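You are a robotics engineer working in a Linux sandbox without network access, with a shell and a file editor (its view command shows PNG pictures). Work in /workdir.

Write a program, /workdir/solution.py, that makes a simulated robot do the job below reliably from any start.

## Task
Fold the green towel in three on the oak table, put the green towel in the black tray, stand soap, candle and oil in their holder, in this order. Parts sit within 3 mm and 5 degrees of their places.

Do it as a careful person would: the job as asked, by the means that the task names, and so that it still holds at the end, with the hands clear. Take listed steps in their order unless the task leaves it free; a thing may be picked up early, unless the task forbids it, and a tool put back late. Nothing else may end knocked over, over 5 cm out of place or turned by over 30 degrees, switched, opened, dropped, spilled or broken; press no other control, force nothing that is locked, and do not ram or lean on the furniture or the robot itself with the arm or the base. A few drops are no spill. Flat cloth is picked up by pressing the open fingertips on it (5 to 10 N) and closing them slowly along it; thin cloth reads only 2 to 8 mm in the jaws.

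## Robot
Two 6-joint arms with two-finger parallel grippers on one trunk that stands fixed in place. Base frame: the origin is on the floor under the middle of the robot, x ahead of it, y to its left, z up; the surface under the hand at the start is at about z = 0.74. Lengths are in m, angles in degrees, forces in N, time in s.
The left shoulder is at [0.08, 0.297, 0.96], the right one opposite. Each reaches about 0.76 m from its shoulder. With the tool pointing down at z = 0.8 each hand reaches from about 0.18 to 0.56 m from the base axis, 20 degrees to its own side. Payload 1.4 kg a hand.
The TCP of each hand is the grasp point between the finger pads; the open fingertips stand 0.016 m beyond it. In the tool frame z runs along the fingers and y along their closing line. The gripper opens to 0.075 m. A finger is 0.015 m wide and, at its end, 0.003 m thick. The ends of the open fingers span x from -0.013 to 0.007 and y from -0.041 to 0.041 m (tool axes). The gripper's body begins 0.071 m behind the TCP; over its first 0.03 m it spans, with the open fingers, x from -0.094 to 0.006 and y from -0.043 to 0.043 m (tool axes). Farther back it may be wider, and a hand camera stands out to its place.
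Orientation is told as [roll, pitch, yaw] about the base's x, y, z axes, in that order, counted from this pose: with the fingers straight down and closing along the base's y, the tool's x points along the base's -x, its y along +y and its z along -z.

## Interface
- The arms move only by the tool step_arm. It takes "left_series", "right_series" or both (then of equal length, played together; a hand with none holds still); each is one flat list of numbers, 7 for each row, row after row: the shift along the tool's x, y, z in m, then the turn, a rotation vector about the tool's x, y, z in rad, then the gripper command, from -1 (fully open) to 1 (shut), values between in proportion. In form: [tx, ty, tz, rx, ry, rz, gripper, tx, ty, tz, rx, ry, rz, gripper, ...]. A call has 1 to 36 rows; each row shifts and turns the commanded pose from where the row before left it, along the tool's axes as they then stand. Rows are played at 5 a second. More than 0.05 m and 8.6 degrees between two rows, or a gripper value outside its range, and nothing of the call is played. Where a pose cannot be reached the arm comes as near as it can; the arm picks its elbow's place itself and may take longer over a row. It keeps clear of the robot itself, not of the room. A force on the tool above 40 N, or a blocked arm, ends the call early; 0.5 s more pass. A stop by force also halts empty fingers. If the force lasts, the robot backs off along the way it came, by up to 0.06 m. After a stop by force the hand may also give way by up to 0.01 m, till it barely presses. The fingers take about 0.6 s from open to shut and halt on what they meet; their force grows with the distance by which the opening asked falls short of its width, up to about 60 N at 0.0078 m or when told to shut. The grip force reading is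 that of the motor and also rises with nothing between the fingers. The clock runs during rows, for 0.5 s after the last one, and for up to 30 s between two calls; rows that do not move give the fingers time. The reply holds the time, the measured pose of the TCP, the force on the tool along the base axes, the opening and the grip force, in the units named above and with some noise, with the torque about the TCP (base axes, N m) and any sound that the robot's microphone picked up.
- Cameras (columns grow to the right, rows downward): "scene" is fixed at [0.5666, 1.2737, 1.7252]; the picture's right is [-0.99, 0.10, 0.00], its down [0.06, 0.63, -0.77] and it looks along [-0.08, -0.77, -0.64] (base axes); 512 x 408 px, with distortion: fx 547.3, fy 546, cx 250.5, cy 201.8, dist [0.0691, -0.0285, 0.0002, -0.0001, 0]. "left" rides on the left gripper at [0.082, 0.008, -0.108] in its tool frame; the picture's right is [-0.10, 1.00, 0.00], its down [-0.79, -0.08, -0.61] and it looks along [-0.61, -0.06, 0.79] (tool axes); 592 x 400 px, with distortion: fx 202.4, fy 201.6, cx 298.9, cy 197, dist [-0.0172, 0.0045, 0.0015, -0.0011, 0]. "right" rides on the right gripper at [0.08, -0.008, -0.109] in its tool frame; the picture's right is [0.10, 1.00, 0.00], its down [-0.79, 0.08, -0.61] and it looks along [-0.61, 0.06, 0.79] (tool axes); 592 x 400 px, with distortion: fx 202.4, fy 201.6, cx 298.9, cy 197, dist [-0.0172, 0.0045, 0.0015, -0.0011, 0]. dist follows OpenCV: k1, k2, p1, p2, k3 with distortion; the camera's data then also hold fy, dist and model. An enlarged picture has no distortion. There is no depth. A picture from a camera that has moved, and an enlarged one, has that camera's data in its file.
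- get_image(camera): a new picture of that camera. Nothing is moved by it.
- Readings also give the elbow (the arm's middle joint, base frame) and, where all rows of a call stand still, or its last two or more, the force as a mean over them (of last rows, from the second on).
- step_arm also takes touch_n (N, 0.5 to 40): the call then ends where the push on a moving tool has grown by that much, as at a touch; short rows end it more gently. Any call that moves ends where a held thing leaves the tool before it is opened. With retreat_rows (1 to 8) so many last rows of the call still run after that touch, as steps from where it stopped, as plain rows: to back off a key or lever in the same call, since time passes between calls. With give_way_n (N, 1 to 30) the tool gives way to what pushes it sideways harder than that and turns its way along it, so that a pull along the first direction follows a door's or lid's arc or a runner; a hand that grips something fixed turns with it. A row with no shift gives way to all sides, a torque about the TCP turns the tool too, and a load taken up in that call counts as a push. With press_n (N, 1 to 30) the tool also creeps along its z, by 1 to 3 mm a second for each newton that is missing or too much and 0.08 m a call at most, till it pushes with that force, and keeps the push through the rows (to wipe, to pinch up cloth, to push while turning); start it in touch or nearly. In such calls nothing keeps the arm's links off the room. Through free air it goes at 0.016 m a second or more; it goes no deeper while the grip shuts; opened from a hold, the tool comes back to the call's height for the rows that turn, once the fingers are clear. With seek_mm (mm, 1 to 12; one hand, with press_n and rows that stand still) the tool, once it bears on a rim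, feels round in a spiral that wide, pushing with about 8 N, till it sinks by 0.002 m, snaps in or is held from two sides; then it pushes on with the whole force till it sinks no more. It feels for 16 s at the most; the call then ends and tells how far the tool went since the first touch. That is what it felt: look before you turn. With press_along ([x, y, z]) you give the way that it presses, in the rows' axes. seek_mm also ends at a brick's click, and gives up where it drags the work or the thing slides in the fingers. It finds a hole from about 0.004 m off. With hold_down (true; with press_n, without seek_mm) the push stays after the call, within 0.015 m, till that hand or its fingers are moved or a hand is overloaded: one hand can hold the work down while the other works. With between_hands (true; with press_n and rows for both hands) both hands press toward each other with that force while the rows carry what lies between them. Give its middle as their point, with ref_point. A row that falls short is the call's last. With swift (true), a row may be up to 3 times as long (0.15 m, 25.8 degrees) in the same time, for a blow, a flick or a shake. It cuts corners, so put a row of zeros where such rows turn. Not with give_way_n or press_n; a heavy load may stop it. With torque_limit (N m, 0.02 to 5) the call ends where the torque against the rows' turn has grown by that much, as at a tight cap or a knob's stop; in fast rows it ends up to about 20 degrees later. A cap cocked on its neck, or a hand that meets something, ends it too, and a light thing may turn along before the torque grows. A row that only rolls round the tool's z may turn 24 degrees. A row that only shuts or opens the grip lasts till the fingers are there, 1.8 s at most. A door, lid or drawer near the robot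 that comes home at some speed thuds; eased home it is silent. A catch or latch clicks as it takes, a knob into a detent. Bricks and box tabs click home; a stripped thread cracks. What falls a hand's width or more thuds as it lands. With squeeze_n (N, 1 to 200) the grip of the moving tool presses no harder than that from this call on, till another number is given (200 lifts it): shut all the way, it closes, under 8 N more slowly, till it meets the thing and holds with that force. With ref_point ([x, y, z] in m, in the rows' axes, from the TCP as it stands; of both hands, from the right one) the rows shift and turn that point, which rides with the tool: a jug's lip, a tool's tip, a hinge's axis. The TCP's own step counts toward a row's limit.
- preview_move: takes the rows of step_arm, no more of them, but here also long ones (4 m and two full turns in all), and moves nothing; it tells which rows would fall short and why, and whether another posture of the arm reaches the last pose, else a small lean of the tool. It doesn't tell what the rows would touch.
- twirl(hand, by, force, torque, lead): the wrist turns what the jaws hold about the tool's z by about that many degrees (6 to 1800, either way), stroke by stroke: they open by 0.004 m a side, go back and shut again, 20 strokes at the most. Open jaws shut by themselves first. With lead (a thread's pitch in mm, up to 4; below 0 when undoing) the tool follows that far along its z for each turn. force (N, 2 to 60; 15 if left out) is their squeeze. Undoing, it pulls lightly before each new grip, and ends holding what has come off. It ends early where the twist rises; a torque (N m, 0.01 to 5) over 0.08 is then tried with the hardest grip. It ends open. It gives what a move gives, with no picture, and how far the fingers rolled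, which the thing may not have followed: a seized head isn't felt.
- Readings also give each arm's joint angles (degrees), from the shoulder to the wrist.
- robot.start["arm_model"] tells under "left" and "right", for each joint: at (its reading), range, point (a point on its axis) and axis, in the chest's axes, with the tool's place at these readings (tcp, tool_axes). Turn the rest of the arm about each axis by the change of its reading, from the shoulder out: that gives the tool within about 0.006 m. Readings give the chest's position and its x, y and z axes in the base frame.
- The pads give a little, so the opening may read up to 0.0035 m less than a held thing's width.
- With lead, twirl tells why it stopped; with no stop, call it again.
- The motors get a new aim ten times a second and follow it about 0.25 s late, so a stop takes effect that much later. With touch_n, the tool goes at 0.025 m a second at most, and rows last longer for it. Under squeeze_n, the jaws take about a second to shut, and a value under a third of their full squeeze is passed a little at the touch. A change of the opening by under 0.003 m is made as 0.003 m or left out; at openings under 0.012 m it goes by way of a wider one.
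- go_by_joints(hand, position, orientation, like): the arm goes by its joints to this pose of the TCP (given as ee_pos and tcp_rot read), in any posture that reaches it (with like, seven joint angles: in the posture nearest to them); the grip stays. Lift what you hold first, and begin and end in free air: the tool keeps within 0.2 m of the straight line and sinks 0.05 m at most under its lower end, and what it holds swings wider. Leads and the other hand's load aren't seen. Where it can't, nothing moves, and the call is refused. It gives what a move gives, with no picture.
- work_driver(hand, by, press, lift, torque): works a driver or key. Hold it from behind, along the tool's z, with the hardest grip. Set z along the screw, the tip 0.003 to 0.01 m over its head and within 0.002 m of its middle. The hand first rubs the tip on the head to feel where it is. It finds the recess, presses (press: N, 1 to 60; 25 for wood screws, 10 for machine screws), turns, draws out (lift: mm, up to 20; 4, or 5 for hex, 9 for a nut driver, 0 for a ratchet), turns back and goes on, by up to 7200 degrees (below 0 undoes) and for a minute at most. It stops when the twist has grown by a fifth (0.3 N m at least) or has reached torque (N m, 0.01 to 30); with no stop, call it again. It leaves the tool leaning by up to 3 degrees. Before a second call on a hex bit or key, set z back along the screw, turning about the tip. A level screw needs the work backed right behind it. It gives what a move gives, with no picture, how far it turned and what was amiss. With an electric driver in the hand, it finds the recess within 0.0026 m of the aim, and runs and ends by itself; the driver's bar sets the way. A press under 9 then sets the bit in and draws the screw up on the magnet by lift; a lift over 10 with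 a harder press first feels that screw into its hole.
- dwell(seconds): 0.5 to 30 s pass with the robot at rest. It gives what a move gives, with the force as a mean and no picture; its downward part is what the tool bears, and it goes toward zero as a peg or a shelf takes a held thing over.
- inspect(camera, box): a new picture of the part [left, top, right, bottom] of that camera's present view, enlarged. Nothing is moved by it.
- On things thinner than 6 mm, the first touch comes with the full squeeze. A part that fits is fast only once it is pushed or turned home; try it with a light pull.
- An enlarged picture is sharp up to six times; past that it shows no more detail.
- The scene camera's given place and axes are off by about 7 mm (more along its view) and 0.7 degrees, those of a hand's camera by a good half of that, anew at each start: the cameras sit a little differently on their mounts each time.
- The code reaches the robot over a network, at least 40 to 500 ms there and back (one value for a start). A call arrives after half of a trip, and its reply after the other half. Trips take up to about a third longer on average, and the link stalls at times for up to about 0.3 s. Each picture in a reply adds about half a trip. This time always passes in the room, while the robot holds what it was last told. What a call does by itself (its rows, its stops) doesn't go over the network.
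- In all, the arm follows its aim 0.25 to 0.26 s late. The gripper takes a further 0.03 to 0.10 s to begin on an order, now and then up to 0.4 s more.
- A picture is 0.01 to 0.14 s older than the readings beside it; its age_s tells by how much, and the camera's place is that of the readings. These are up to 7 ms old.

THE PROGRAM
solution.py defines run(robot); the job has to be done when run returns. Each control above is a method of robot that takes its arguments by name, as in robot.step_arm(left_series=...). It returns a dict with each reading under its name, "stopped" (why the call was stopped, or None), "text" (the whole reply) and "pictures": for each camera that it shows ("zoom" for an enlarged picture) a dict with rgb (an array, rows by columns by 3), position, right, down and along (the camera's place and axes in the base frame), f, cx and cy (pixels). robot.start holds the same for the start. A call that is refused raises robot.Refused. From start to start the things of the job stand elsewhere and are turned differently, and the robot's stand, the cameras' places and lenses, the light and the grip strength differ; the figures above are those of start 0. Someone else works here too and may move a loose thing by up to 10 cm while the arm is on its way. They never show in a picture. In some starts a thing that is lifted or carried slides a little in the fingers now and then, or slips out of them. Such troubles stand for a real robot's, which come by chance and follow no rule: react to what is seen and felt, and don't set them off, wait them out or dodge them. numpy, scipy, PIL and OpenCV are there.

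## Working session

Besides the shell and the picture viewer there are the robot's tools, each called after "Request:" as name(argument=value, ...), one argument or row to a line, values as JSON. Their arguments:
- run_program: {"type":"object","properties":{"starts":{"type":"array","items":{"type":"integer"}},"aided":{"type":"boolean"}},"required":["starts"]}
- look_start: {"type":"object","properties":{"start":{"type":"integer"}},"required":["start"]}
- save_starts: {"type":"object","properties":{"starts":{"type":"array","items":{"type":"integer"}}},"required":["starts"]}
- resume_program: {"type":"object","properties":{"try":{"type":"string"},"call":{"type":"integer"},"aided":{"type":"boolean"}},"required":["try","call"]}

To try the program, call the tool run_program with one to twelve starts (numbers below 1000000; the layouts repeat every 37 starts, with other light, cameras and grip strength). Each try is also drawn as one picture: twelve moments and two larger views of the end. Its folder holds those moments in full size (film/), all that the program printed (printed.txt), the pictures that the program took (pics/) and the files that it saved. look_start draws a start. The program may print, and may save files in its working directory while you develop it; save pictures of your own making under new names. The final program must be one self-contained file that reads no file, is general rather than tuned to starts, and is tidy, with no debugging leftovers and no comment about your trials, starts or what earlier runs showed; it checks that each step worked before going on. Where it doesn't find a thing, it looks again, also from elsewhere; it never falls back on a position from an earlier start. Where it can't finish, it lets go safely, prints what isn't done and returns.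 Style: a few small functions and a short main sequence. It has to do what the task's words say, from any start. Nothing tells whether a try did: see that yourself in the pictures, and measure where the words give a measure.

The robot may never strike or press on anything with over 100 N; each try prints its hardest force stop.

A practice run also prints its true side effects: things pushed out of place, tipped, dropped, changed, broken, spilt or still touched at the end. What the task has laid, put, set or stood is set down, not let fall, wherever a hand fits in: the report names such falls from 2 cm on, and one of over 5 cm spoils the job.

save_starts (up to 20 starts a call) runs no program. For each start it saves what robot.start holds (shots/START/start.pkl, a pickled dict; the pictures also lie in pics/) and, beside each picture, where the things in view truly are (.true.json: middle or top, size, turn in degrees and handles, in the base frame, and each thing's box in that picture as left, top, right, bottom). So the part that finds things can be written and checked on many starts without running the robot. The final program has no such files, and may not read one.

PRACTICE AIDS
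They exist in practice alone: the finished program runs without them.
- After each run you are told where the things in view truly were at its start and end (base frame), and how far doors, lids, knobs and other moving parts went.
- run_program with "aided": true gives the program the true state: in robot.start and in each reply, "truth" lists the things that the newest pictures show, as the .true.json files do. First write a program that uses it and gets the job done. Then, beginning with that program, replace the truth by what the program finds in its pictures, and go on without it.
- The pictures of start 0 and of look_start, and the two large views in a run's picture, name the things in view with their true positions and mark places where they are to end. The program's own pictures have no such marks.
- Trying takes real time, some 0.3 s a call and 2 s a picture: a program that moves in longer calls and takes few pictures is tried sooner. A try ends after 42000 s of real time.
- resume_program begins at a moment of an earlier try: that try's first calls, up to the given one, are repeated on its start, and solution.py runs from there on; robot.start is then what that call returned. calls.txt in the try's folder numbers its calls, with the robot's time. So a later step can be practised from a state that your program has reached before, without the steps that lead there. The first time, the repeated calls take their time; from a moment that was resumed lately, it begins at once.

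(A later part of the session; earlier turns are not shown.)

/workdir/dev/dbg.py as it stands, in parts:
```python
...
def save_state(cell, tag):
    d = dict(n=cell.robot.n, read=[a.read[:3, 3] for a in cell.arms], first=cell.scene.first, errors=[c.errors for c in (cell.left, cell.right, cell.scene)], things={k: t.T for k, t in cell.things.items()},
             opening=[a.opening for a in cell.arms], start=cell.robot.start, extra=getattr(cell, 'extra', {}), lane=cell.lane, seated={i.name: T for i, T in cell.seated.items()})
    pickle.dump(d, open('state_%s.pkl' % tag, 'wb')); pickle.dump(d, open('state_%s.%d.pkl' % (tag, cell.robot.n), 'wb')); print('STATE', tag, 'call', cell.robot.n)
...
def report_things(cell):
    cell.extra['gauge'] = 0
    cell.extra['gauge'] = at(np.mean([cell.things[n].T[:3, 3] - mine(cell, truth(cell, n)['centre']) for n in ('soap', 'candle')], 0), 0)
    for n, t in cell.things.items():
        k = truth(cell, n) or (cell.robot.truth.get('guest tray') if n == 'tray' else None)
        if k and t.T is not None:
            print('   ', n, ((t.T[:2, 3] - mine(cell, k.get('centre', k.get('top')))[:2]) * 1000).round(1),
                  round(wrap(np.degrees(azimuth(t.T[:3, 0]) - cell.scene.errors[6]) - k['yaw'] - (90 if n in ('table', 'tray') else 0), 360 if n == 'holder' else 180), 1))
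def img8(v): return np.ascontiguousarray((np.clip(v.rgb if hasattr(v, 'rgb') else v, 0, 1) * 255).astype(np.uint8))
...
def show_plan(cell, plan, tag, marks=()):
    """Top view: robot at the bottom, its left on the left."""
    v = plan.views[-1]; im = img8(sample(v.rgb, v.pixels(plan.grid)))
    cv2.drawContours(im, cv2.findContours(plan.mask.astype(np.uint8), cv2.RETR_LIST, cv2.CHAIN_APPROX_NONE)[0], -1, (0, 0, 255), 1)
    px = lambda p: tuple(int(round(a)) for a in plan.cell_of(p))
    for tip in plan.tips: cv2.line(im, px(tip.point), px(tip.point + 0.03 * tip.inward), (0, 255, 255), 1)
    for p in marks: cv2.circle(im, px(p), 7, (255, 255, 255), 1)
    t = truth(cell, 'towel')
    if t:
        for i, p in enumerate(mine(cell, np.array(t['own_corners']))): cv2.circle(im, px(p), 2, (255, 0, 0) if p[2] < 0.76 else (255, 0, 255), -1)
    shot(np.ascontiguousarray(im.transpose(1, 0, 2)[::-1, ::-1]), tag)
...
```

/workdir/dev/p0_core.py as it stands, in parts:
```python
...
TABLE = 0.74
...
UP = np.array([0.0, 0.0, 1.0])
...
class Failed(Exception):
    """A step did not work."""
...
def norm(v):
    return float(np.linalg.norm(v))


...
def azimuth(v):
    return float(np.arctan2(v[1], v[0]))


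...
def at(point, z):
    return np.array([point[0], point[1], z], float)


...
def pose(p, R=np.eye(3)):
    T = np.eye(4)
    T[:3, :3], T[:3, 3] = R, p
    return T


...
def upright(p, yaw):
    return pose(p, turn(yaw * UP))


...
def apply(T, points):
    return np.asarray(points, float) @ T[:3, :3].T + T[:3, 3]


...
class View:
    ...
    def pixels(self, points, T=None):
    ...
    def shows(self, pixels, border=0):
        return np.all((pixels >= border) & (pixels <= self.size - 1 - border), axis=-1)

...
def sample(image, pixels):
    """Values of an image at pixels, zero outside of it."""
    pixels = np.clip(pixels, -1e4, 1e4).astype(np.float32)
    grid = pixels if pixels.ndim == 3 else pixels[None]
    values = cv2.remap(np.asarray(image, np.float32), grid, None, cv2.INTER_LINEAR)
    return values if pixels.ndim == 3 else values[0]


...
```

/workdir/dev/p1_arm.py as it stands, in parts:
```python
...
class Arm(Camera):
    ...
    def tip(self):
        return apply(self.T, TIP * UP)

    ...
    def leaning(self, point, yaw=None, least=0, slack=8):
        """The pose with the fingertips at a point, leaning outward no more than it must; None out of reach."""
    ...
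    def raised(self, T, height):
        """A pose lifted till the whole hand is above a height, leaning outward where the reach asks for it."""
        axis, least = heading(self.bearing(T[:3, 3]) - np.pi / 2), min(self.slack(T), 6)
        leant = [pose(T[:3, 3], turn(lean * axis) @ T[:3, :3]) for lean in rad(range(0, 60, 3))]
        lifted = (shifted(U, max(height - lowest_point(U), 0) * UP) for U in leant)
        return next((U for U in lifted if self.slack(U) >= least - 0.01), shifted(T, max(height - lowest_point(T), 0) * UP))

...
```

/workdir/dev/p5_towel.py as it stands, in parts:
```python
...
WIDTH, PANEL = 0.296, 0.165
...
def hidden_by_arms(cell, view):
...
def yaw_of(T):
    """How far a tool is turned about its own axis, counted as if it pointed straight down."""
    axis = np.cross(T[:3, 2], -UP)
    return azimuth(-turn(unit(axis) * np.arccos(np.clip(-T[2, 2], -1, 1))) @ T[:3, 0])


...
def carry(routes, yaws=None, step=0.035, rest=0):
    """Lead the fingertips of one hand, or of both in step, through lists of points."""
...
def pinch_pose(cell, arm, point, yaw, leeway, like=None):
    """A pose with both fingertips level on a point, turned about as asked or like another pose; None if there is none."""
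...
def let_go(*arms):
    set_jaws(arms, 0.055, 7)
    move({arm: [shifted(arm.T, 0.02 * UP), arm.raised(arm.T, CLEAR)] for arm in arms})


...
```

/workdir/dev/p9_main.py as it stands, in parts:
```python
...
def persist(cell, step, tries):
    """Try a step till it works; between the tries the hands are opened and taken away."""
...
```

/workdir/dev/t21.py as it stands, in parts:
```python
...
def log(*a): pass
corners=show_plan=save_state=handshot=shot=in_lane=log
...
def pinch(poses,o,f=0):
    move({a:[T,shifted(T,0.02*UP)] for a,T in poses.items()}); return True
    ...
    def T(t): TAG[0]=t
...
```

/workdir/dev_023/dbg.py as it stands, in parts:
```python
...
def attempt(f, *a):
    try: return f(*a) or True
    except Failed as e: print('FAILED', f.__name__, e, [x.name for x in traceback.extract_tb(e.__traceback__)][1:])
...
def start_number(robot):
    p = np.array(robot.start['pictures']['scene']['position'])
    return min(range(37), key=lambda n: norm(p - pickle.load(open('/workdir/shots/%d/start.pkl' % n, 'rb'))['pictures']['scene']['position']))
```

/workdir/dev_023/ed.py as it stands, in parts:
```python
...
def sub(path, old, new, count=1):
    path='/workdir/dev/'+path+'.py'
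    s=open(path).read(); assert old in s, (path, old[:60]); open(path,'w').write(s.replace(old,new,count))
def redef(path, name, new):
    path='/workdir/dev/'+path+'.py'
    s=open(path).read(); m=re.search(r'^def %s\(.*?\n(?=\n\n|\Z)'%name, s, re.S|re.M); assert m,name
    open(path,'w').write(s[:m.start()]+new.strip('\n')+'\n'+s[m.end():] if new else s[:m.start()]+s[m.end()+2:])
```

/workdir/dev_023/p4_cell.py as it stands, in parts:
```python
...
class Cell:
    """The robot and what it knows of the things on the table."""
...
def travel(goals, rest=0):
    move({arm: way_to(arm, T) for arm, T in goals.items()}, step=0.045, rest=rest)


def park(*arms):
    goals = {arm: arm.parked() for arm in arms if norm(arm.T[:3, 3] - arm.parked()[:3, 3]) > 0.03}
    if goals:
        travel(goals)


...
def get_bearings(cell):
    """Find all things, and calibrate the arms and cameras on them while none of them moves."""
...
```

```bash
cd /workdir/dev; cat p8_items.py; echo -----; sed -n '/^def tauten/,$p' ../dev_023/dbg.py; echo ----; cat x9.py; cat build.sh; cat ed.py; cat lg.sh; cat show.py
```

```text
# ---------------------------------------------------------------- handling the items

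GRIP_HEIGHT = {"soap": 0.042, "candle": 0.04, "oil": 0.044}
LIFT, SQUEEZE = 0.07, 20
Hold = namedtuple("Hold", "cost T width")
Transfer = namedtuple("Transfer", "cost arm pick place")


def strain(arm, T, opening, obstacles):
    """How awkward a pose is for picking or placing; infinite if it is out of reach or too near to something."""
    if abs(T[2, 1]) > 0.1 or T[2, 2] > -0.4 or not (arm.reaches(T, 7) and arm.reaches(shifted(T, LIFT * UP), 5)):
        return np.inf
    gap = min(clearance(T, opening, obstacles), lowest_point(T) - TABLE + 0.003)
    if gap < 0.004:
        return np.inf
    q, slack = joints_for(arm.shoulder, T)
    return 3 * (1 + T[2, 2]) + max(0, 1 - gap / 0.015) + max(0, 1 - slack / 25) + 0.05 * abs(q[5])


def blocks_view(T, point, obstacles):
    """Whether something stands between a hand's camera and a point."""
    sight = np.linspace(point, apply(T, CAMERA_PLACE), 12)[3:]
    return distance.cdist(sight, obstacles).min() < 0.012


def best_holds(cell, arm, item, T, spare):
    """For each kind of grip, the least awkward hold on an item in some pose, with the jaws so much wider than it."""
    holds, obstacles = {}, cell.obstacles(item)
    obstacles = obstacles[np.argsort(np.linalg.norm(obstacles - T[:3, 3], axis=1))[:700]]
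    for yaw, tilt in product(range(0, 360, 90 if item.name == "soap" else 15), range(-60, 61, 5)):
        grip = pose(GRIP_HEIGHT[item.name] * UP, tool(rad(yaw), rad(tilt))) @ pose(-0.008 * UP * (abs(tilt) > 40))
        width = item.size[1 if yaw % 180 == 0 else 0]
        cost = strain(arm, T @ grip, min(width + spare, WIDEST), obstacles) + 10 * width - min(tilt, 0) / 30
        if cost < holds.get((tilt, width), [np.inf])[0]:
            cost += 0.4 * blocks_view(T @ grip, T[:3, 3], obstacles)
            holds[tilt, width] = min(holds.get((tilt, width), (np.inf,)), Hold(cost, T @ grip, width), key=lambda hold: hold[0])
    return holds


def best_transfer(cell, item, start, goal):
    """The best way to take an item from one pose to another with one grip; None if there is none."""
    choices = []
    for arm in cell.arms:
        if max(norm(T[:3, 3] - arm.shoulder) for T in (start, goal)) < 0.8:
            picks, places = best_holds(cell, arm, item, start, 0.025), best_holds(cell, arm, item, goal, 0.012)
            choices += [Transfer(picks[kind].cost + 1.5 * places[kind].cost, arm, picks[kind], places[kind])
                        for kind in picks if kind in places]
    return min(choices, key=lambda transfer: transfer.cost, default=None)


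def seat_of(cell, item):
    return cell.holder.T @ pose([*SEATS[item.name], PLATE])


def free_places(cell, item, keep_lane_free):
    """Places on the table with room for an item, the handiest first."""
    places = plan_grid(pose([0.4, 0.2, TABLE]), 0.6, 0.04).reshape(-1, 3)
    room = np.minimum(distance.cdist(places[:, :2], np.vstack([cell.obstacles(item), cell.heap])[:, :2]).min(1),
                      -outside(cell.table.T, TABLE_SIZE, places))
    good = (room > 0.05) & (outside(cell.tray.T, TRAY_SIZE, places) > 0) & ~(keep_lane_free & in_the_way(cell, cell.lane, places))
    reach = np.min([np.linalg.norm((places - arm.shoulder)[:, :2], axis=1) for arm in cell.arms], axis=0)
    cost = np.linalg.norm(places - item.middle, axis=1) + 2 * np.abs(reach - 0.4) - 5 * np.minimum(room, 0.085)
    return [places[i] for i in np.argsort(cost) if good[i] and 0.25 < reach[i] < 0.6][:25]


def way_aside(cell, item, keep_lane_free):
    """A transfer to a free place on the table from which the item can go on to its seat."""
    for place in free_places(cell, item, keep_lane_free):
        for yaw in rad(range(0, 180 if item.name == "soap" else 1, 45)):
            T = upright(place, cell.left.bearing(place) + yaw)
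            transfer = best_transfer(cell, item, item.T, T)
            if transfer and best_transfer(cell, item, T, seat_of(cell, item)):
                return transfer
    raise Failed(f"the {item.name} is out of reach")


def close_view(cell, arm, thing, border=0.03):
    """An enlarged view of a thing from a hand, without the parts that other items hide."""
    view = arm.zoom(arm.look(), surroundings(thing, border))
    for item in (cell.things[name] for name in ITEMS):
        if item is not thing and (thing is cell.holder or norm(item.middle - view.T[:3, 3]) < norm(thing.middle - view.T[:3, 3])):
            view.hidden |= view.cover(item.points, 0.003 * view.scale(item.middle))
    return view


def pick(cell, item, transfer):
    """Look at an item from just above its hold, and take it; returns its pose in the hand."""
    arm, hold, before = transfer.arm, transfer.pick, item.T
    grip, arm.opening = inverse(before) @ hold.T, WIDEST
    park(arm.other)
    travel({arm: shifted(hold.T, LIFT * UP)}, rest=2)
    view = close_view(cell, arm, item)
    share = sharpen(item, view); show_fit(view, [item], 'pick'); log('pick', round(share, 2), (1000 * (item.T - before)[:2, 3]).round(1)); dump(cell, 'pick', view, item) #D
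    if share < 0.55 or norm((item.T - before)[:3, 3]) > 0.012:
        raise Failed(f"the {item.name} is not where it was")
    if item.name != "soap" and item.T[2, 2] > 0.5:
        item.T = pose(item.T[:3, 3], before[:3, :3])
    arm.opening = min(hold.width + 0.025, WIDEST)
    move({arm: [shifted(item.T @ grip, rise * UP) for rise in (0.035, 0.005)]}, step=0.02)
    settle(arm, item.T @ grip, 0.0015)
    play({arm: [(arm.read, 0)] * 3}, squeeze_n=SQUEEZE)
    if abs(arm.width - hold.width) > 0.006:
        raise Failed(f"the {item.name} is not between the fingers")
    held = inverse(arm.T) @ item.T
    return shifted(held, [0, -apply(held, GRIP_HEIGHT[item.name] * UP)[1], 0])


def bring(cell, arm, item, held, T):
    """Carry a held item to a pose, low over the table and rising over what is in the way."""
    obstacles = np.vstack([cell.obstacles(item), cell.heap])

    def lifted(U):
        for rise in np.arange(0, 0.2, 0.01):
            V = shifted(U, rise * UP)
            load = apply(V @ held, item.own_skin)
            if (min(load[:, 2].min(), lowest_point(V)) > TABLE + 0.018 and clearance(V, arm.width, obstacles) > 0.012
                    and distance.cdist(load, obstacles).min() > 0.018):
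                break
        return V

    goal = T @ inverse(held)
    ends = lifted(shifted(arm.T, 0.02 * UP)), lifted(goal)
    stations = [lifted(arm.eased(U)) for U in arm.arc(ends[1], ends[0], 24)]
    heights = ndimage.maximum_filter1d([U[2, 3] for U in [ends[0]] + stations], 3)
    stations = [arm.raised(shifted(U, (z - U[2, 3]) * UP), TABLE) for U, z in zip([ends[0]] + stations, heights)]
    move({arm: stations + [goal]}, step=0.025, rest=2)


def look_at_load(cell, arm, item, held):
    """See whether an item has slid in the fingers; returns its pose in the hand."""
    item.T = before = arm.T @ held
    view = close_view(cell, arm, item, 0.02)
    share = refine(item, view, (0.012, 0.006, 0.003), (0, 0, 0.01, 0, 0, 0)); show_fit(view, [item], 'held') #D
    sunk = before[2, 3] - item.T[2, 3]; item.T = before; log('load', round(share, 2), 'sunk', round(1000 * sunk, 1), 'true', true_error(cell, item)); dump(cell, 'held', view, item) #D
    item.T = shifted(before, -sunk * UP) if share > 0.5 and sunk > 0.003 else before
    return inverse(arm.T) @ item.T


def look_at_holder(cell, arm):
    before = cell.holder.T
    view = close_view(cell, arm, cell.holder, 0.02)
    share = refine(cell.holder, view, (0.012, 0.006, 0.003), (0.003, 0.003, 0, 0, 0, 0.03)); show_fit(view, [cell.holder], 'seat') #D
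    log('holder', round(share, 2), (1000 * (cell.holder.T - before)[:2, 3]).round(1), 'true', true_error(cell, cell.holder)); dump(cell, 'seat', view, cell.holder) #D
    for item, place in cell.seated.items():
        item.T = cell.holder.T @ place
    if share < 0.4:
        raise Failed("the holder is not where it was")


def feel_in(arm, T):
    """Lower a held item into a pose; where it lands on the rim, lift it and try a little to the side."""
    drift = np.zeros(3)
    for offset in np.vstack([np.zeros((2, 3)), ring(0.002, 0, count=6), ring(0.004, 0, count=10)]):
        settle(arm, shifted(T, offset - drift + 0.019 * UP), 0.0007)
        above = arm.T[:3, 3]
        press([arm], 4, [0] * 15)
        log('tap', (1000 * (above - T[:3, 3])).round(1), (1000 * (arm.T - T)[:3, 3]).round(1)) #D
        if arm.T[2, 3] - T[2, 3] < 0.0065:
            return
        drift = at(arm.T[:3, 3] - above, 0)
        move({arm: [shifted(arm.T, 0.016 * UP)]}, step=0.01)
    raise Failed("the item does not go into its seat")


def release(arm):
    set_jaws([arm], min(arm.width + 0.012, WIDEST), 3, squeeze_n=200)
    move({arm: [shifted(arm.T, 0.02 * UP), arm.raised(shifted(arm.T, LIFT * UP), TABLE)]}, step=0.02)


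def set_on_table(cell, arm, item, held, T):
    bring(cell, arm, item, held, shifted(T, 0.02 * UP))
    held = look_at_load(cell, arm, item, held)
    move({arm: [shifted(T, 0.006 * UP) @ inverse(held)]}, step=0.01, rest=1)
    press([arm], 3, [0] * 10)
    item.T = pose(at(apply(arm.T, held[:3, 3]), T[2, 3]), T[:3, :3])
    release(arm)


def set_aside(cell, item, keep_lane_free):
    transfer = way_aside(cell, item, keep_lane_free)
    goal = transfer.place.T @ inverse(transfer.pick.T) @ item.T
    log('ASIDE', item.name, transfer.arm.name, item.T[:2, 3], goal[:2, 3], 'tilt', round(np.degrees(np.arccos(-transfer.place.T[2, 2])))) #D
    set_on_table(cell, transfer.arm, item, pick(cell, item, transfer), goal)


def is_seated(cell, arm, item):
    """Whether a hand's camera sees an item standing in its seat."""
    seat = item.T = cell.holder.T @ cell.seated[item]
    view = close_view(cell, arm, item)
    share = refine(item, view, (0.012, 0.006, 0.003), (0.01, 0.01, 0, 0, 0, 0.05)); show_fit(view, [item], 'placed') #D
    off, item.T = norm((item.T - seat)[:3, 3]), seat
    log('SEATED', round(share, 2), round(1000 * off, 1), true_in_holder(cell, item)); dump(cell, 'placed', view, item) #D
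    return share > 0.5 and off < 0.005


def stand_in_holder(cell, item):
    transfer = best_transfer(cell, item, item.T, seat_of(cell, item))
    if transfer is None:
        set_aside(cell, item, False)
        transfer = best_transfer(cell, item, item.T, seat_of(cell, item))
    if transfer is None:
        raise Failed(f"the {item.name} cannot be brought to its seat")
    arm, origin = transfer.arm, item.T
    log('PLAN', item.name, arm.name, 'tilt', round(np.degrees(np.arccos(-transfer.place.T[2, 2]))), transfer.place.width, round(transfer.cost, 2)) #D
    place = inverse(cell.holder.T) @ transfer.place.T @ inverse(transfer.pick.T) @ item.T
    held = pick(cell, item, transfer)
    try:
        bring(cell, arm, item, held, shifted(cell.holder.T @ place, 0.035 * UP))
        held = look_at_load(cell, arm, item, held)
        look_at_holder(cell, arm)
        feel_in(arm, cell.holder.T @ place @ inverse(held))
    except Failed:
        if abs(arm.width - transfer.pick.width) < 0.006 and arm.opening == 0:
            set_on_table(cell, arm, item, held, origin)
        raise
    release(arm)
    cell.seated[item] = place
    if not is_seated(cell, arm, item):
        del cell.seated[item]
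        raise Failed(f"the {item.name} does not stand in its seat")


def examine(cell, item):
    """See from close by whether an item stands or has fallen over, and how."""
    arm = min(cell.arms, key=lambda arm: norm(item.middle - arm.shoulder))
    look_down(arm, item.middle, 0.2)
    view, fits = close_view(cell, arm, item, 0.06), []
    for item.T in resting_poses(item):
        fits.append((sharpen(item, view) + 0.1 * item.T[2, 2], item.T))
    item.T = max(fits, key=lambda entry: entry[0])[1]; show_fit(view, [item], 'examine'); log('examine', item.name, sorted(round(f[0], 2) for f in fits)[-4:], item.T[2, 2].round(1), true_error(cell, item)) #D


def find_loose_items(cell, closely):
    """Find the items that are not seated yet; after trouble, also the holder, and the items from close by."""
    loose = [cell.things[name] for name in ITEMS if cell.things[name] not in cell.seated]
    survey(cell, ["holder"] * (closely and not cell.seated) + [item.name for item in loose])
    for item in loose if closely else ():
        examine(cell, item)
-----
def tauten(cell, n=10):
    L, R = cell.arms; pulls = []; d = unit(at(L.tip - R.tip, 0)); out = []
    for i in range(n):
        r = cell.robot.step_arm(left_series=[*(L.read[:3, :3].T @ d * 0.004), 0, 0, 0, 1] + [0, 0, 0, 0, 0, 0, 1], right_series=[*(R.read[:3, :3].T @ d * -0.004), 0, 0, 0, 1] + [0, 0, 0, 0, 0, 0, 1])
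        L.take(r); R.take(r); pulls.append((np.array(r['right_ft_force']) - r['left_ft_force']) @ d / 2)
        out.append('%.3f:%.1f' % (norm(L.tip - R.tip), pulls[-1]))
        if pulls[-1] > min(pulls) + 3.5: break
    print('tauten', *out)
    return norm(L.tip - R.tip)
def attempt(f, *a):
    try: return f(*a) or True
    except Failed as e: print('FAILED', f.__name__, e, [x.name for x in traceback.extract_tb(e.__traceback__)][1:])
def grips(cell):
    if 'truth' not in cell.robot.start: return ''
    k = corners(cell); out = []
    for a in cell.arms:
        d = np.linalg.norm(k - a.tip, axis=1); out.append('%s:c%d@%d' % (a.name[0], d.argmin(), 1000 * d.min()))
    return ' '.join(out)
def pack_truth(cell):
    t = truth(cell, 'towel')
    if not t: return ''
    k = mine(cell, np.array(t['own_corners'])); lo = k[np.argsort(k[:, 2])[:2]]; e = lo[0] - lo[1]; F = upright(at(lo.mean(0), TABLE), azimuth(e))
    k = apply(inverse(F), k[np.argsort(k[:, 2])]); k[:, 1] = abs(k[:, 1])
    return (1000 * k).round().astype(int).tolist(), t['lies_open'], t['top_z']
def dump(cell, tag, view, thing):
    with open('views.pkl', 'ab') as f:
        pickle.dump(dict(tag=tag, name=thing.name, rgb=(np.clip(view.rgb, 0, 1) * 255).astype(np.uint8), T=view.T, f=view.f, c=view.c, hidden=np.packbits(view.hidden), hand=view.hand, things={k: t.T for k, t in cell.things.items()}, true=true_pose(cell, thing), raw=truth(cell, thing.name)), f)
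def in_lane(cell):
    if 'truth' not in cell.robot.start: return ''
    k = apply(inverse(cell.lane), corners(cell)) - TABLE * UP; k = k[np.argsort(k[:, 2])]
    k = np.vstack([p[np.argsort(-p[:, 1])] for p in (k[:2], k[2:])])
    return (1000 * k).round().astype(int).tolist()
def start_number(robot):
    p = np.array(robot.start['pictures']['scene']['position'])
    return min(range(37), key=lambda n: norm(p - pickle.load(open('/workdir/shots/%d/start.pkl' % n, 'rb'))['pictures']['scene']['position']))
----
def experiment(robot):
    cell = Cell(robot); cell.extra = {}
    print('START', start_number(robot)); get_bearings(cell)
    if 'truth' in robot.start: report_things(cell)
    save_state(cell, 'cal')
    persist(cell, clear_lane, 3); save_state(cell, 'clear')
    def step(cell, again):
        try: T = fold_towel(cell, 'P' if start_number(robot) in (12, 16, 19, 24, 26, 36) else 'Q')
        except Failed:
            put_down(cell); raise
        cell.extra['pack'] = T; save_state(cell, 'pack')
        attempt(lay_in_tray, cell, T)
    attempt(persist, cell, step, 2)
    park(*cell.arms)
#!/bin/bash
cd /workdir; cat dev/p[0-9]_*.py dev/dbg.py dev/$1.py > solution.py; python -m py_compile solution.py
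import re
def sub(path, old, new, count=1):
    path='/workdir/dev/'+path+'.py'
    s=open(path).read(); assert old in s, (path, old[:60]); open(path,'w').write(s.replace(old,new,count))
def redef(path, name, new):
    path='/workdir/dev/'+path+'.py'
    s=open(path).read(); m=re.search(r'^def %s\(.*?\n(?=\n\n|\Z)'%name, s, re.S|re.M); assert m,name
    open(path,'w').write(s[:m.start()]+new.strip('\n')+'\n'+s[m.end():] if new else s[:m.start()]+s[m.end()+2:])
#!/bin/bash
# lg.sh run [start] [from] [to]: compact log
cd /workdir; for d in runs/$(printf %03d $1)_start${2:-*}; do echo "=== $d"; sed -n "/${3:-STATE cal}/,/${4:-NEVER}/p" $d/log.txt | sed -E 's/^  (#[0-9]+) .*stopped in (row [0-9]+) \(([a-z]+) hand\): (.{0,28}).*/STOP \1 \2 \3 \4/' | grep -E -v "^  #|^    |^Traceback|^STATE|${X:-NEVER}" | cut -c1-170 | tr '\n' ';' | sed -E 's/TOWEL None/T/g; s/array|np.float64//g; s/, / /g; s/([^0-9])0\./\1./g; s/  */ /g; s/\[ /[/g; s/ \]/]/g'; echo; done
import sys,glob,os,fnmatch
from PIL import Image, ImageDraw
# usage: show.py run[,run] 'pattern[,pattern]' w [cols] -> tmp/a.png ; one row per start
runs=sys.argv[1].split(',');pats=sys.argv[2].split(',');w=int(sys.argv[3]);cols=int(sys.argv[4]) if len(sys.argv)>4 else 99
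rows=[]
for r in runs:
    for d in sorted(glob.glob('/workdir/runs/%s*'%(r.zfill(3) if r.isdigit() else r))):
        fs=[f for f in sorted(glob.glob(d+'/dbg_*.png')) if any(fnmatch.fnmatch(os.path.basename(f)[4:-4].split('_',1)[1],p) for p in pats)]
        rows+=[fs[i:i+cols] for i in range(0,len(fs),cols)]
h=int(w*0.8);W=Image.new('RGB',(w*max(map(len,rows)),h*len(rows)))
for j,fs in enumerate(rows):
  for k,f in enumerate(fs):
    im=Image.open(f).convert('RGB');s=min(w/im.width,h/im.height);im=im.resize((int(im.width*s),int(im.height*s)),Image.LANCZOS);ImageDraw.Draw(im).text((3,3),f.split('/')[3].replace('start','s')+' '+os.path.basename(f)[4:-4],fill=(255,255,0));W.paste(im,(w*k,h*j))
W.save('/workdir/tmp/a.png');print(W.size)
```

```bash
cd /workdir/dev; sed -n '/^def attempt/,$p' ../dev_023/dbg.py >> dbg.py
python - <<'E'
from ed import *
sub('dbg'," - TABLE * UP; k = k[np.argsort","; k = k[np.argsort")
sub('dbg',"    for a in cell.arms:\n        d = np.linalg.norm(k - a.tip","    for a in filter(holds_cloth, cell.arms):\n        d = np.linalg.norm(k - a.tip")
sub('dbg',"    v = plan.views[-1]; im = img8(sample(v.rgb, v.pixels(plan.grid)))\n","""    im = np.zeros((*plan.grid.shape[:2], 3), np.uint8)
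    for v in plan.views:
        px = v.pixels(plan.grid); ok = v.shows(px, 1) & (sample(hidden_by_arms(cell, v), px) < 0.5); im[ok] = img8(sample(v.rgb, px))[ok]
""")
E
cat t21.py; cat x11.py; cat t16.py | head -30
```

```text
__name__='x'
exec(open('/workdir/dev/t16.py').read())
W={}
def note(k,v): W[k]=min(W.get(k,(9e9,))[0:2],(round(float(v),3),TAG[0]))
TAG=['']
def log(*a): pass
corners=show_plan=save_state=handshot=shot=in_lane=log
_wr=Arm.within_range
def wr(s,T):
    U=_wr(s,T); note('clip',-norm((U-T)[:3,3])); note('clipdeg',-np.degrees(norm(turn_between(U,T)))); return U
Arm.within_range=wr
def play(rows,**o):
    for i in range(len(next(iter(rows.values())))):
        for a in rows: a.read,a.opening=rows[a][i]
        P={a:a.T for a in C.arms}; note('gap',gap_between(P))
        for a in rows:
            h=a.balls(P[a])[10:]; note('body',(np.linalg.norm(np.maximum(np.abs(h[:,:3])-BODY,0),axis=1)-h[:,3]).min())
            note('obst',clearance(P[a],0.0,OB))
def holds_cloth(a): return True
def grips(c): return ''
def pinch(poses,o,f=0):
    move({a:[T,shifted(T,0.02*UP)] for a,T in poses.items()}); return True
for st in map(int,sys.argv[1:]) if sys.argv[1:] else range(37):
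    C,tr=true_cell(st); c=C; c.lane=lane=choose_lane(c); W.clear(); L,R=c.arms; out=[]; ax=lane[:3,:3]
    n=0
    for k in ITEMS:
        if in_the_way(c,lane,c.things[k].middle): c.things[k].T=upright([0.4,0.8,TABLE],0); n+=1
    OB=c.obstacles()
    def T(t): TAG[0]=t
    try:
        h=c.arms[st%2]; o=h.other; h.read=h.to_read(h.leaning(HANG)); T('swing')
        if st%4>1:
            pv=pose(apply(h.T,WRIST)); move({h:[pv@upright(0,y)@inverse(pv)@h.T for y in np.linspace(0,h.side*rad(50),6)[1:]]})
        T('views')
        for tw in SIDE_VIEWS*o.side: move({o:o.arc(level_pose(o,at(h.tip,0.96)-0.18*heading(tw),tw))})
        T('grasp'); tw=SIDE_VIEWS[st%3]*o.side; move({o:o.arc(level_pose(o,at(h.tip,0.94)-0.11*heading(tw),tw))}); move({o:[level_pose(o,at(h.tip,0.95),tw)]})
        if st<12: out.append('lvl%d'%np.degrees(np.arccos(-o.T[2,2])))
        T('flaps'); lay_flaps(c,0.52); T('standby'); stand_by(c,[R],0.02)
        T('B'); B=at(L.tip+ax@[[-0.16,-0.14,0],[-0.24,-0.12,0]][st%2],0.744); P=pinch_pose(c,R,B+0.032*ax[:,0],azimuth(ax[:,0]),45)
        if P is None: raise Failed('B')
        travel({R:P}); T('stretch'); holds=stretch(c,holds_of(peg_poses(c,apply(lane,[[0.05,0.095,0.06],[0.05,-0.095,0.06]]),(30,))))
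        T('back'); lay_down(c,widened(holds,-0.03),UP_CLOSE,HELD_EDGE_OPEN); T('standby'); stand_by(c,c.arms,0.02)
        T('near2'); holds=peg(c,apply(lane,[[0,0.08,0.004],[0,-0.08,0.004]])); T('back2'); lay_down(c,holds,UP_CLOSE,HELD_EDGE_OPEN); stand_by(c,c.arms,0.02)
        T('near'); holds=peg(c,apply(lane,[[-0.01,0.123,0.004],[-0.01,-0.123,0.004]])); T('forth'); lay_down(c,holds,UP_FAR,FREE_EDGE_OPEN); T('standby'); stand_by(c,c.arms,0.16)
        T('third'); holds=peg(c,apply(lane,[[0.125,0.123,0.004],[0.125,-0.123,0.004]]))
        T('fold'); lead(holds,lane,UP_DOUBLED); lead(holds,lane,FIRST_LAYER); lead(holds,lane,UPPER_LAYERS); T('stroke')
        move({a:[U,shifted(U,0.05*UP)] for a,H in holds.items() for U in [lane@pose([PANEL+0.033,0,0.024],turn([0,-0.25,0]))@H]}); stand_by(c,c.arms,0.08)
        T('lift'); H=lift_folded(c,lane@upright([0.085,0,0],np.pi/2)); T('tray'); lay_in_tray(c,H)
    except Failed as e: out.append('FAIL %s %s'%(TAG[0],e))
    print(st,lane[:2,3].round(2),round(np.degrees(azimuth(ax[:,0]))),'n%d'%n,*out,*['%s %s %s'%(k,*v) for k,v in W.items() if v[0]<{'gap':0.006,'clip':-0.004,'clipdeg':-4,'body':-0.005,'obst':0.01}[k]])
def side_shot(cell, tag, p, size=0.2):
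    corners(cell, tag, at(p, TABLE + 0.03), size)
def flat(cell):
    edge, length = seen_edge(cell, cell.lane, 'open')
    holds = take_edge(cell, edge, (0.025, 0.025))
    lead_edge(cell, holds, cell.lane, [(0.08, 0.16), (0.16, 0.33), (0.28, 0.46), (0.36, 0.47)], 0.035, rest=3)
    lead_edge(cell, holds, cell.lane, [(0.29, 0.42), (0.24, 0.35), (0.09, 0.1), (0.05, 0.04), (0.03, 0.022)])
    let_go(*cell.arms); park(*cell.arms)
    side_shot(cell, 'flatside', apply(cell.lane, [0.2, 0, 0]), 0.35); log('FLAT', in_lane(cell))
    save_state(cell, 'flat')
def third(cell):
    edge, length = seen_edge(cell, cell.lane, 'flat')
    holds = take_edge(cell, edge, (0.025, 0.025), 0.167)
    lead_edge(cell, holds, cell.lane, [(0.15, 0.12), (0.19, 0.25), (0.21, 0.35)], 0.035, rest=4)
    corners(cell, 'hang2', apply(cell.lane, [0.2, 0, 0.95]), 0.3); log('HANG', in_lane(cell))
    cell.extra.update(holds={a.name: T for a, T in holds.items()}); save_state(cell, 'third')
    return holds
def zed(cell, holds):
    lead_edge(cell, holds, cell.lane, [(0.21, 0.33), (0.13, 0.294), (0.08, 0.259), (-0.01, 0.189)], rest=1)
    middle = apply(cell.lane, [PANEL, 0, TABLE])
    plan = Plan(cell, [cell.scene.zoom(cell.scene.look(), middle + ring(0.25, 0))], middle, 0.27)
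    edge = plan.edge_near(cell.lane @ upright([PANEL, 0, 0], np.pi))
    show_plan(cell, plan, 'first', [] if edge is None else edge[[0, -1]]); log('FIRST', in_lane(cell))
    lane = edge_frame(at(edge[-1], 0), at(edge[0], 0)) @ pose([-PANEL, 0, 0])
    lead_edge(cell, holds, lane, [(-0.03, 0.16), (0.02, 0.148), (0.075, 0.127)], 0.02)
    side_shot(cell, 'mid', apply(lane, [0.08, 0, 0]), 0.25); log('MID', in_lane(cell))
    lead_edge(cell, holds, lane, [(0.12, 0.085), (0.143, 0.045), (0.148, 0.024)], 0.02)
    side_shot(cell, 'last', apply(lane, [0.08, 0, 0]), 0.25); log('LAST', in_lane(cell))
    cell.extra.update(lane=lane); save_state(cell, 'last')
    set_jaws(cell.arms, 0.05, 6)
    side_shot(cell, 'opened', apply(lane, [0.08, 0, 0]), 0.25)
    move({a: [shifted(a.T, 0.05 * lane[:3, 0]), shifted(a.T, 0.05 * lane[:3, 0] + 0.05 * UP)] for a in cell.arms}, step=0.02)
    park(*cell.arms)
    side_shot(cell, 'side', apply(lane, [0.08, 0, 0]), 0.25)
    T = folded_towel(cell, apply(lane, [PANEL / 2, 0, 0]))
    cell.extra['pack'] = T; save_state(cell, 'pack')
    return T
def carry_pack(cell, T):
    arm = cell.right
    along = T[:3, 0] * np.sign(T[1, 0])
    yaw = azimuth(along) - np.pi / 2
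    grip = pinch_pose(cell, arm, at(T[:3, 3] - (WIDTH / 2 - 0.042) * along, TABLE + 0.014), yaw, 0)
    arm.opening = 0.06
    travel({arm: arm.raised(grip, TABLE + 0.05)})
    pinch({arm: grip}, 0.06, 9)
    log('END', round(1000 * arm.width, 1))
    start = arm.tip
    carry({arm: [at(start + 0.03 * along, TABLE + 0.12)]}, step=0.02); corners(cell, 'up1', arm.tip - 0.05 * UP, 0.25)
    carry({arm: [at(start + 0.1 * along, TABLE + 0.23), at(start + 0.13 * along, TABLE + 0.3)]}, step=0.02, rest=2); corners(cell, 'up2', arm.tip - 0.13 * UP, 0.25)
    tray = cell.tray.T @ upright(0, np.pi * (cell.tray.T[0, 0] < 0)); tray[2, 3] = TRAY_FLOOR
    yaw = azimuth(tray[:3, 0]) - np.pi / 2
    carry({arm: [at((arm.tip + tray[:3, 3]) / 2, TABLE + 0.31), apply(tray, [0.185, 0, 0.29])]}, {arm: yaw}, step=0.025, rest=4)
    corners(cell, 'over', arm.tip - 0.13 * UP, 0.3); cell.extra['tray'] = tray; save_state(cell, 'over')
    carry({arm: apply(tray, [[0.18, 0, 0.25], [0.11, 0, 0.22], [0.02, 0, 0.15]])}, {arm: yaw}, step=0.02); corners(cell, 'down', tray[:3, 3], 0.25)
    carry({arm: apply(tray, [[-0.06, 0, 0.07], [-0.088, 0, 0.025]])}, {arm: yaw}, step=0.02); corners(cell, 'down2', tray[:3, 3], 0.25)
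    set_jaws([arm], 0.06, 8)
    move({arm: [shifted(arm.T, 0.02 * UP), arm.raised(arm.T, CLEAR)]})
    park(arm); side_shot(cell, 'side', tray[:3, 3], 0.25)
    folded_towel(cell, tray[:3, 3])
def experiment(robot):
    cell = load_state(robot, 'open')
    flat(cell)
    carry_pack(cell, zed(cell, third(cell)))
exec(open('/workdir/dev/off.py').read())
ims=[]
def true_cell(st):
    c=fake_cell(st); f=sorted(glob.glob(f'shots/{st}/pics/*scene*.true.json'))[0]; tr=json.load(open(f)); tr=tr if isinstance(tr,list) else tr['things']
    for n,t in true_things(tr).items(): c.things[n].T=t.T
    if c.table.T is None: c.table.T=cell_table(c)
    for a in c.arms: a.read=a.to_read(a.parked())
    return c,tr
def cell_table(c):
    v=c.scene.view_of(c.robot.start['pictures']['scene'])
    return best_rectangle(v, c.table, v.mask("wood") * 0.5, rad(np.arange(-60, 61, 2)), 0.012)[1]
if __name__=='__main__':
  L={}
  for st in range(37):
    c,tr=true_cell(st); t0=time.time(); L[st]=lane=choose_lane(c)
    im=np.full((250,180,3),255,np.uint8)
    px=lambda p:(np.stack([(np.asarray(p)[...,0]+0.0)*180,(0.62-np.asarray(p)[...,1])*180],-1)).round().astype(np.int32)
    for n,col in (('table',(200,140,60)),('tray',(0,0,0)),('holder',(120,120,120)),('soap',(200,80,200)),('candle',(255,60,0)),('oil',(0,0,255))):
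        t=c.things[n]; cv2.polylines(im,[px(apply(t.T,rectangle(t.size)))],True,col,2 if n!='table' else 1)
    P,S=patch(lane,-0.04,0.22); cv2.polylines(im,[px(apply(P,rectangle(S)))],True,(0,160,0),1)
    reach=[norm((apply(lane, [0.2, arm.side * .125, 0]) - arm.shoulder)[:2]) for arm in c.arms]
    cv2.putText(im,'%d c%.0f r%.2f n%d t%.2f'%(st,lane_cost(c,lane),max(reach),sum(in_the_way(lane,c.things[n].middle) for n in ITEMS),norm((c.tray.middle-c.right.shoulder)[:2])),(1,14),0,0.42,(255,0,0),1); ims.append(im)
  print(time.time()-t0); sheet(ims,10,180); pickle.dump(L,open('tmp/lanes.pkl','wb'))
```

```bash
cd /workdir/dev; python - <<'E'
from ed import *
redef('p7_fold','lift_folded','''
def lift_folded(cell, T):
    """Pinch the folded towel at its right end and hang it from there; returns how the hand is turned against it."""
    arm = cell.right
    end = upright(T[:3, 3], azimuth(T[:3, 0] * np.sign(T[1, 0]))) @ pose([0.042 - WIDTH / 2, 0, 0])
    park(cell.left)
    grip = pinch_pose(cell, arm, end[:3, 3] + 0.014 * UP, azimuth(end[:3, 1]), 0)
    if grip is None:
        raise Failed("the folded towel is out of reach")
    arm.opening = 0.06
    travel({arm: arm.raised(grip, TABLE + 0.05)})
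    if not pinch({arm: grip}, 0.06, 9):
        raise Failed("the folded towel cannot be pinched")
    log('END', round(1000 * arm.width, 1)) #D
    carry({arm: [apply(end, [u, 0, h]) for u, h in UP_FOLDED]}, {arm: yaw_of(grip)}, step=0.02)
    return yaw_of(grip) - azimuth(end[:3, 0])
''')
redef('p7_fold','lay_in_tray','''
def lay_in_tray(cell, twist):
    """Let the hanging towel trail in over the tray's far rim, and set it down along the tray."""
    arm, tray = cell.right, cell.tray.T @ upright(0, np.pi * (cell.tray.T[0, 0] < 0))
    yaws = {arm: azimuth(tray[:3, 0]) + twist}
    far = max(u for u in np.arange(-0.1, 0.181, 0.01) if u < 0 or arm.leaning(apply(tray, [u, 0, 0.25]), yaws[arm]) is not None)
    carry({arm: [at((arm.tip + tray[:3, 3]) / 2, arm.tip[2]), apply(tray, [far, 0, 0.3])]}, yaws, step=0.025, rest=4)
    corners(cell, 'over', arm.tip - 0.13 * UP, 0.3) #D
    carry({arm: [apply(tray, [min(u, far - 0.04 * i), 0, h]) for i, (u, h) in enumerate(INTO_TRAY)]}, yaws, step=0.02)
    let_go(arm)
''')
E
cat > x12.py <<'E'
def experiment(robot):
    cell = Cell(robot); cell.extra = {}
    print('START', start_number(robot)); get_bearings(cell)
    if 'truth' in robot.start: report_things(cell)
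    save_state(cell, 'cal')
    persist(cell, clear_lane, 3); save_state(cell, 'clear')
    attempt(persist, cell, do_towel, 2)
    park(*cell.arms)
E
cd ..; time python dev/t21.py 3 5 8 14 18 23 34 16
```

```text
3 [ 0.34 -0.1 ] 0 n0 lvl89 body -0.042 views
5 [ 0.3  -0.26] 0 n2 lvl89 body -0.02 views
8 [ 0.37 -0.09] 0 n1 lvl89 FAIL tray the right hand cannot reach along its way body -0.02 views
14 [ 0.31 -0.22] 0 n3 body -0.042 views
18 [ 0.3  -0.27] 0 n1 body -0.042 views
23 [ 0.3  -0.27] 0 n3 body -0.042 views
34 [ 0.33 -0.22] 0 n2 body -0.042 views
16 [ 0.33 -0.05] 0 n0 body -0.02 views
real	0m43.038s
user	0m43.102s
sys	0m0.088s
```

```bash
cd /workdir; dev/build.sh x12; cp -r dev dev_024; python - <<'E'
import re,builtins,ast
src=open('/workdir/solution.py').read(); t=ast.parse(src)
defined=set(dir(builtins))
for n in ast.walk(t):
    if isinstance(n,(ast.FunctionDef,ast.ClassDef)): defined.add(n.name)
    elif isinstance(n,ast.Name) and isinstance(n.ctx,ast.Store): defined.add(n.id)
    elif isinstance(n,ast.arg): defined.add(n.arg)
    elif isinstance(n,ast.alias): defined.add(n.asname or n.name)
    elif isinstance(n,ast.ExceptHandler) and n.name: defined.add(n.name)
print({n.id for n in ast.walk(t) if isinstance(n,ast.Name) and n.id not in defined})
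E
```

```text
set()
```

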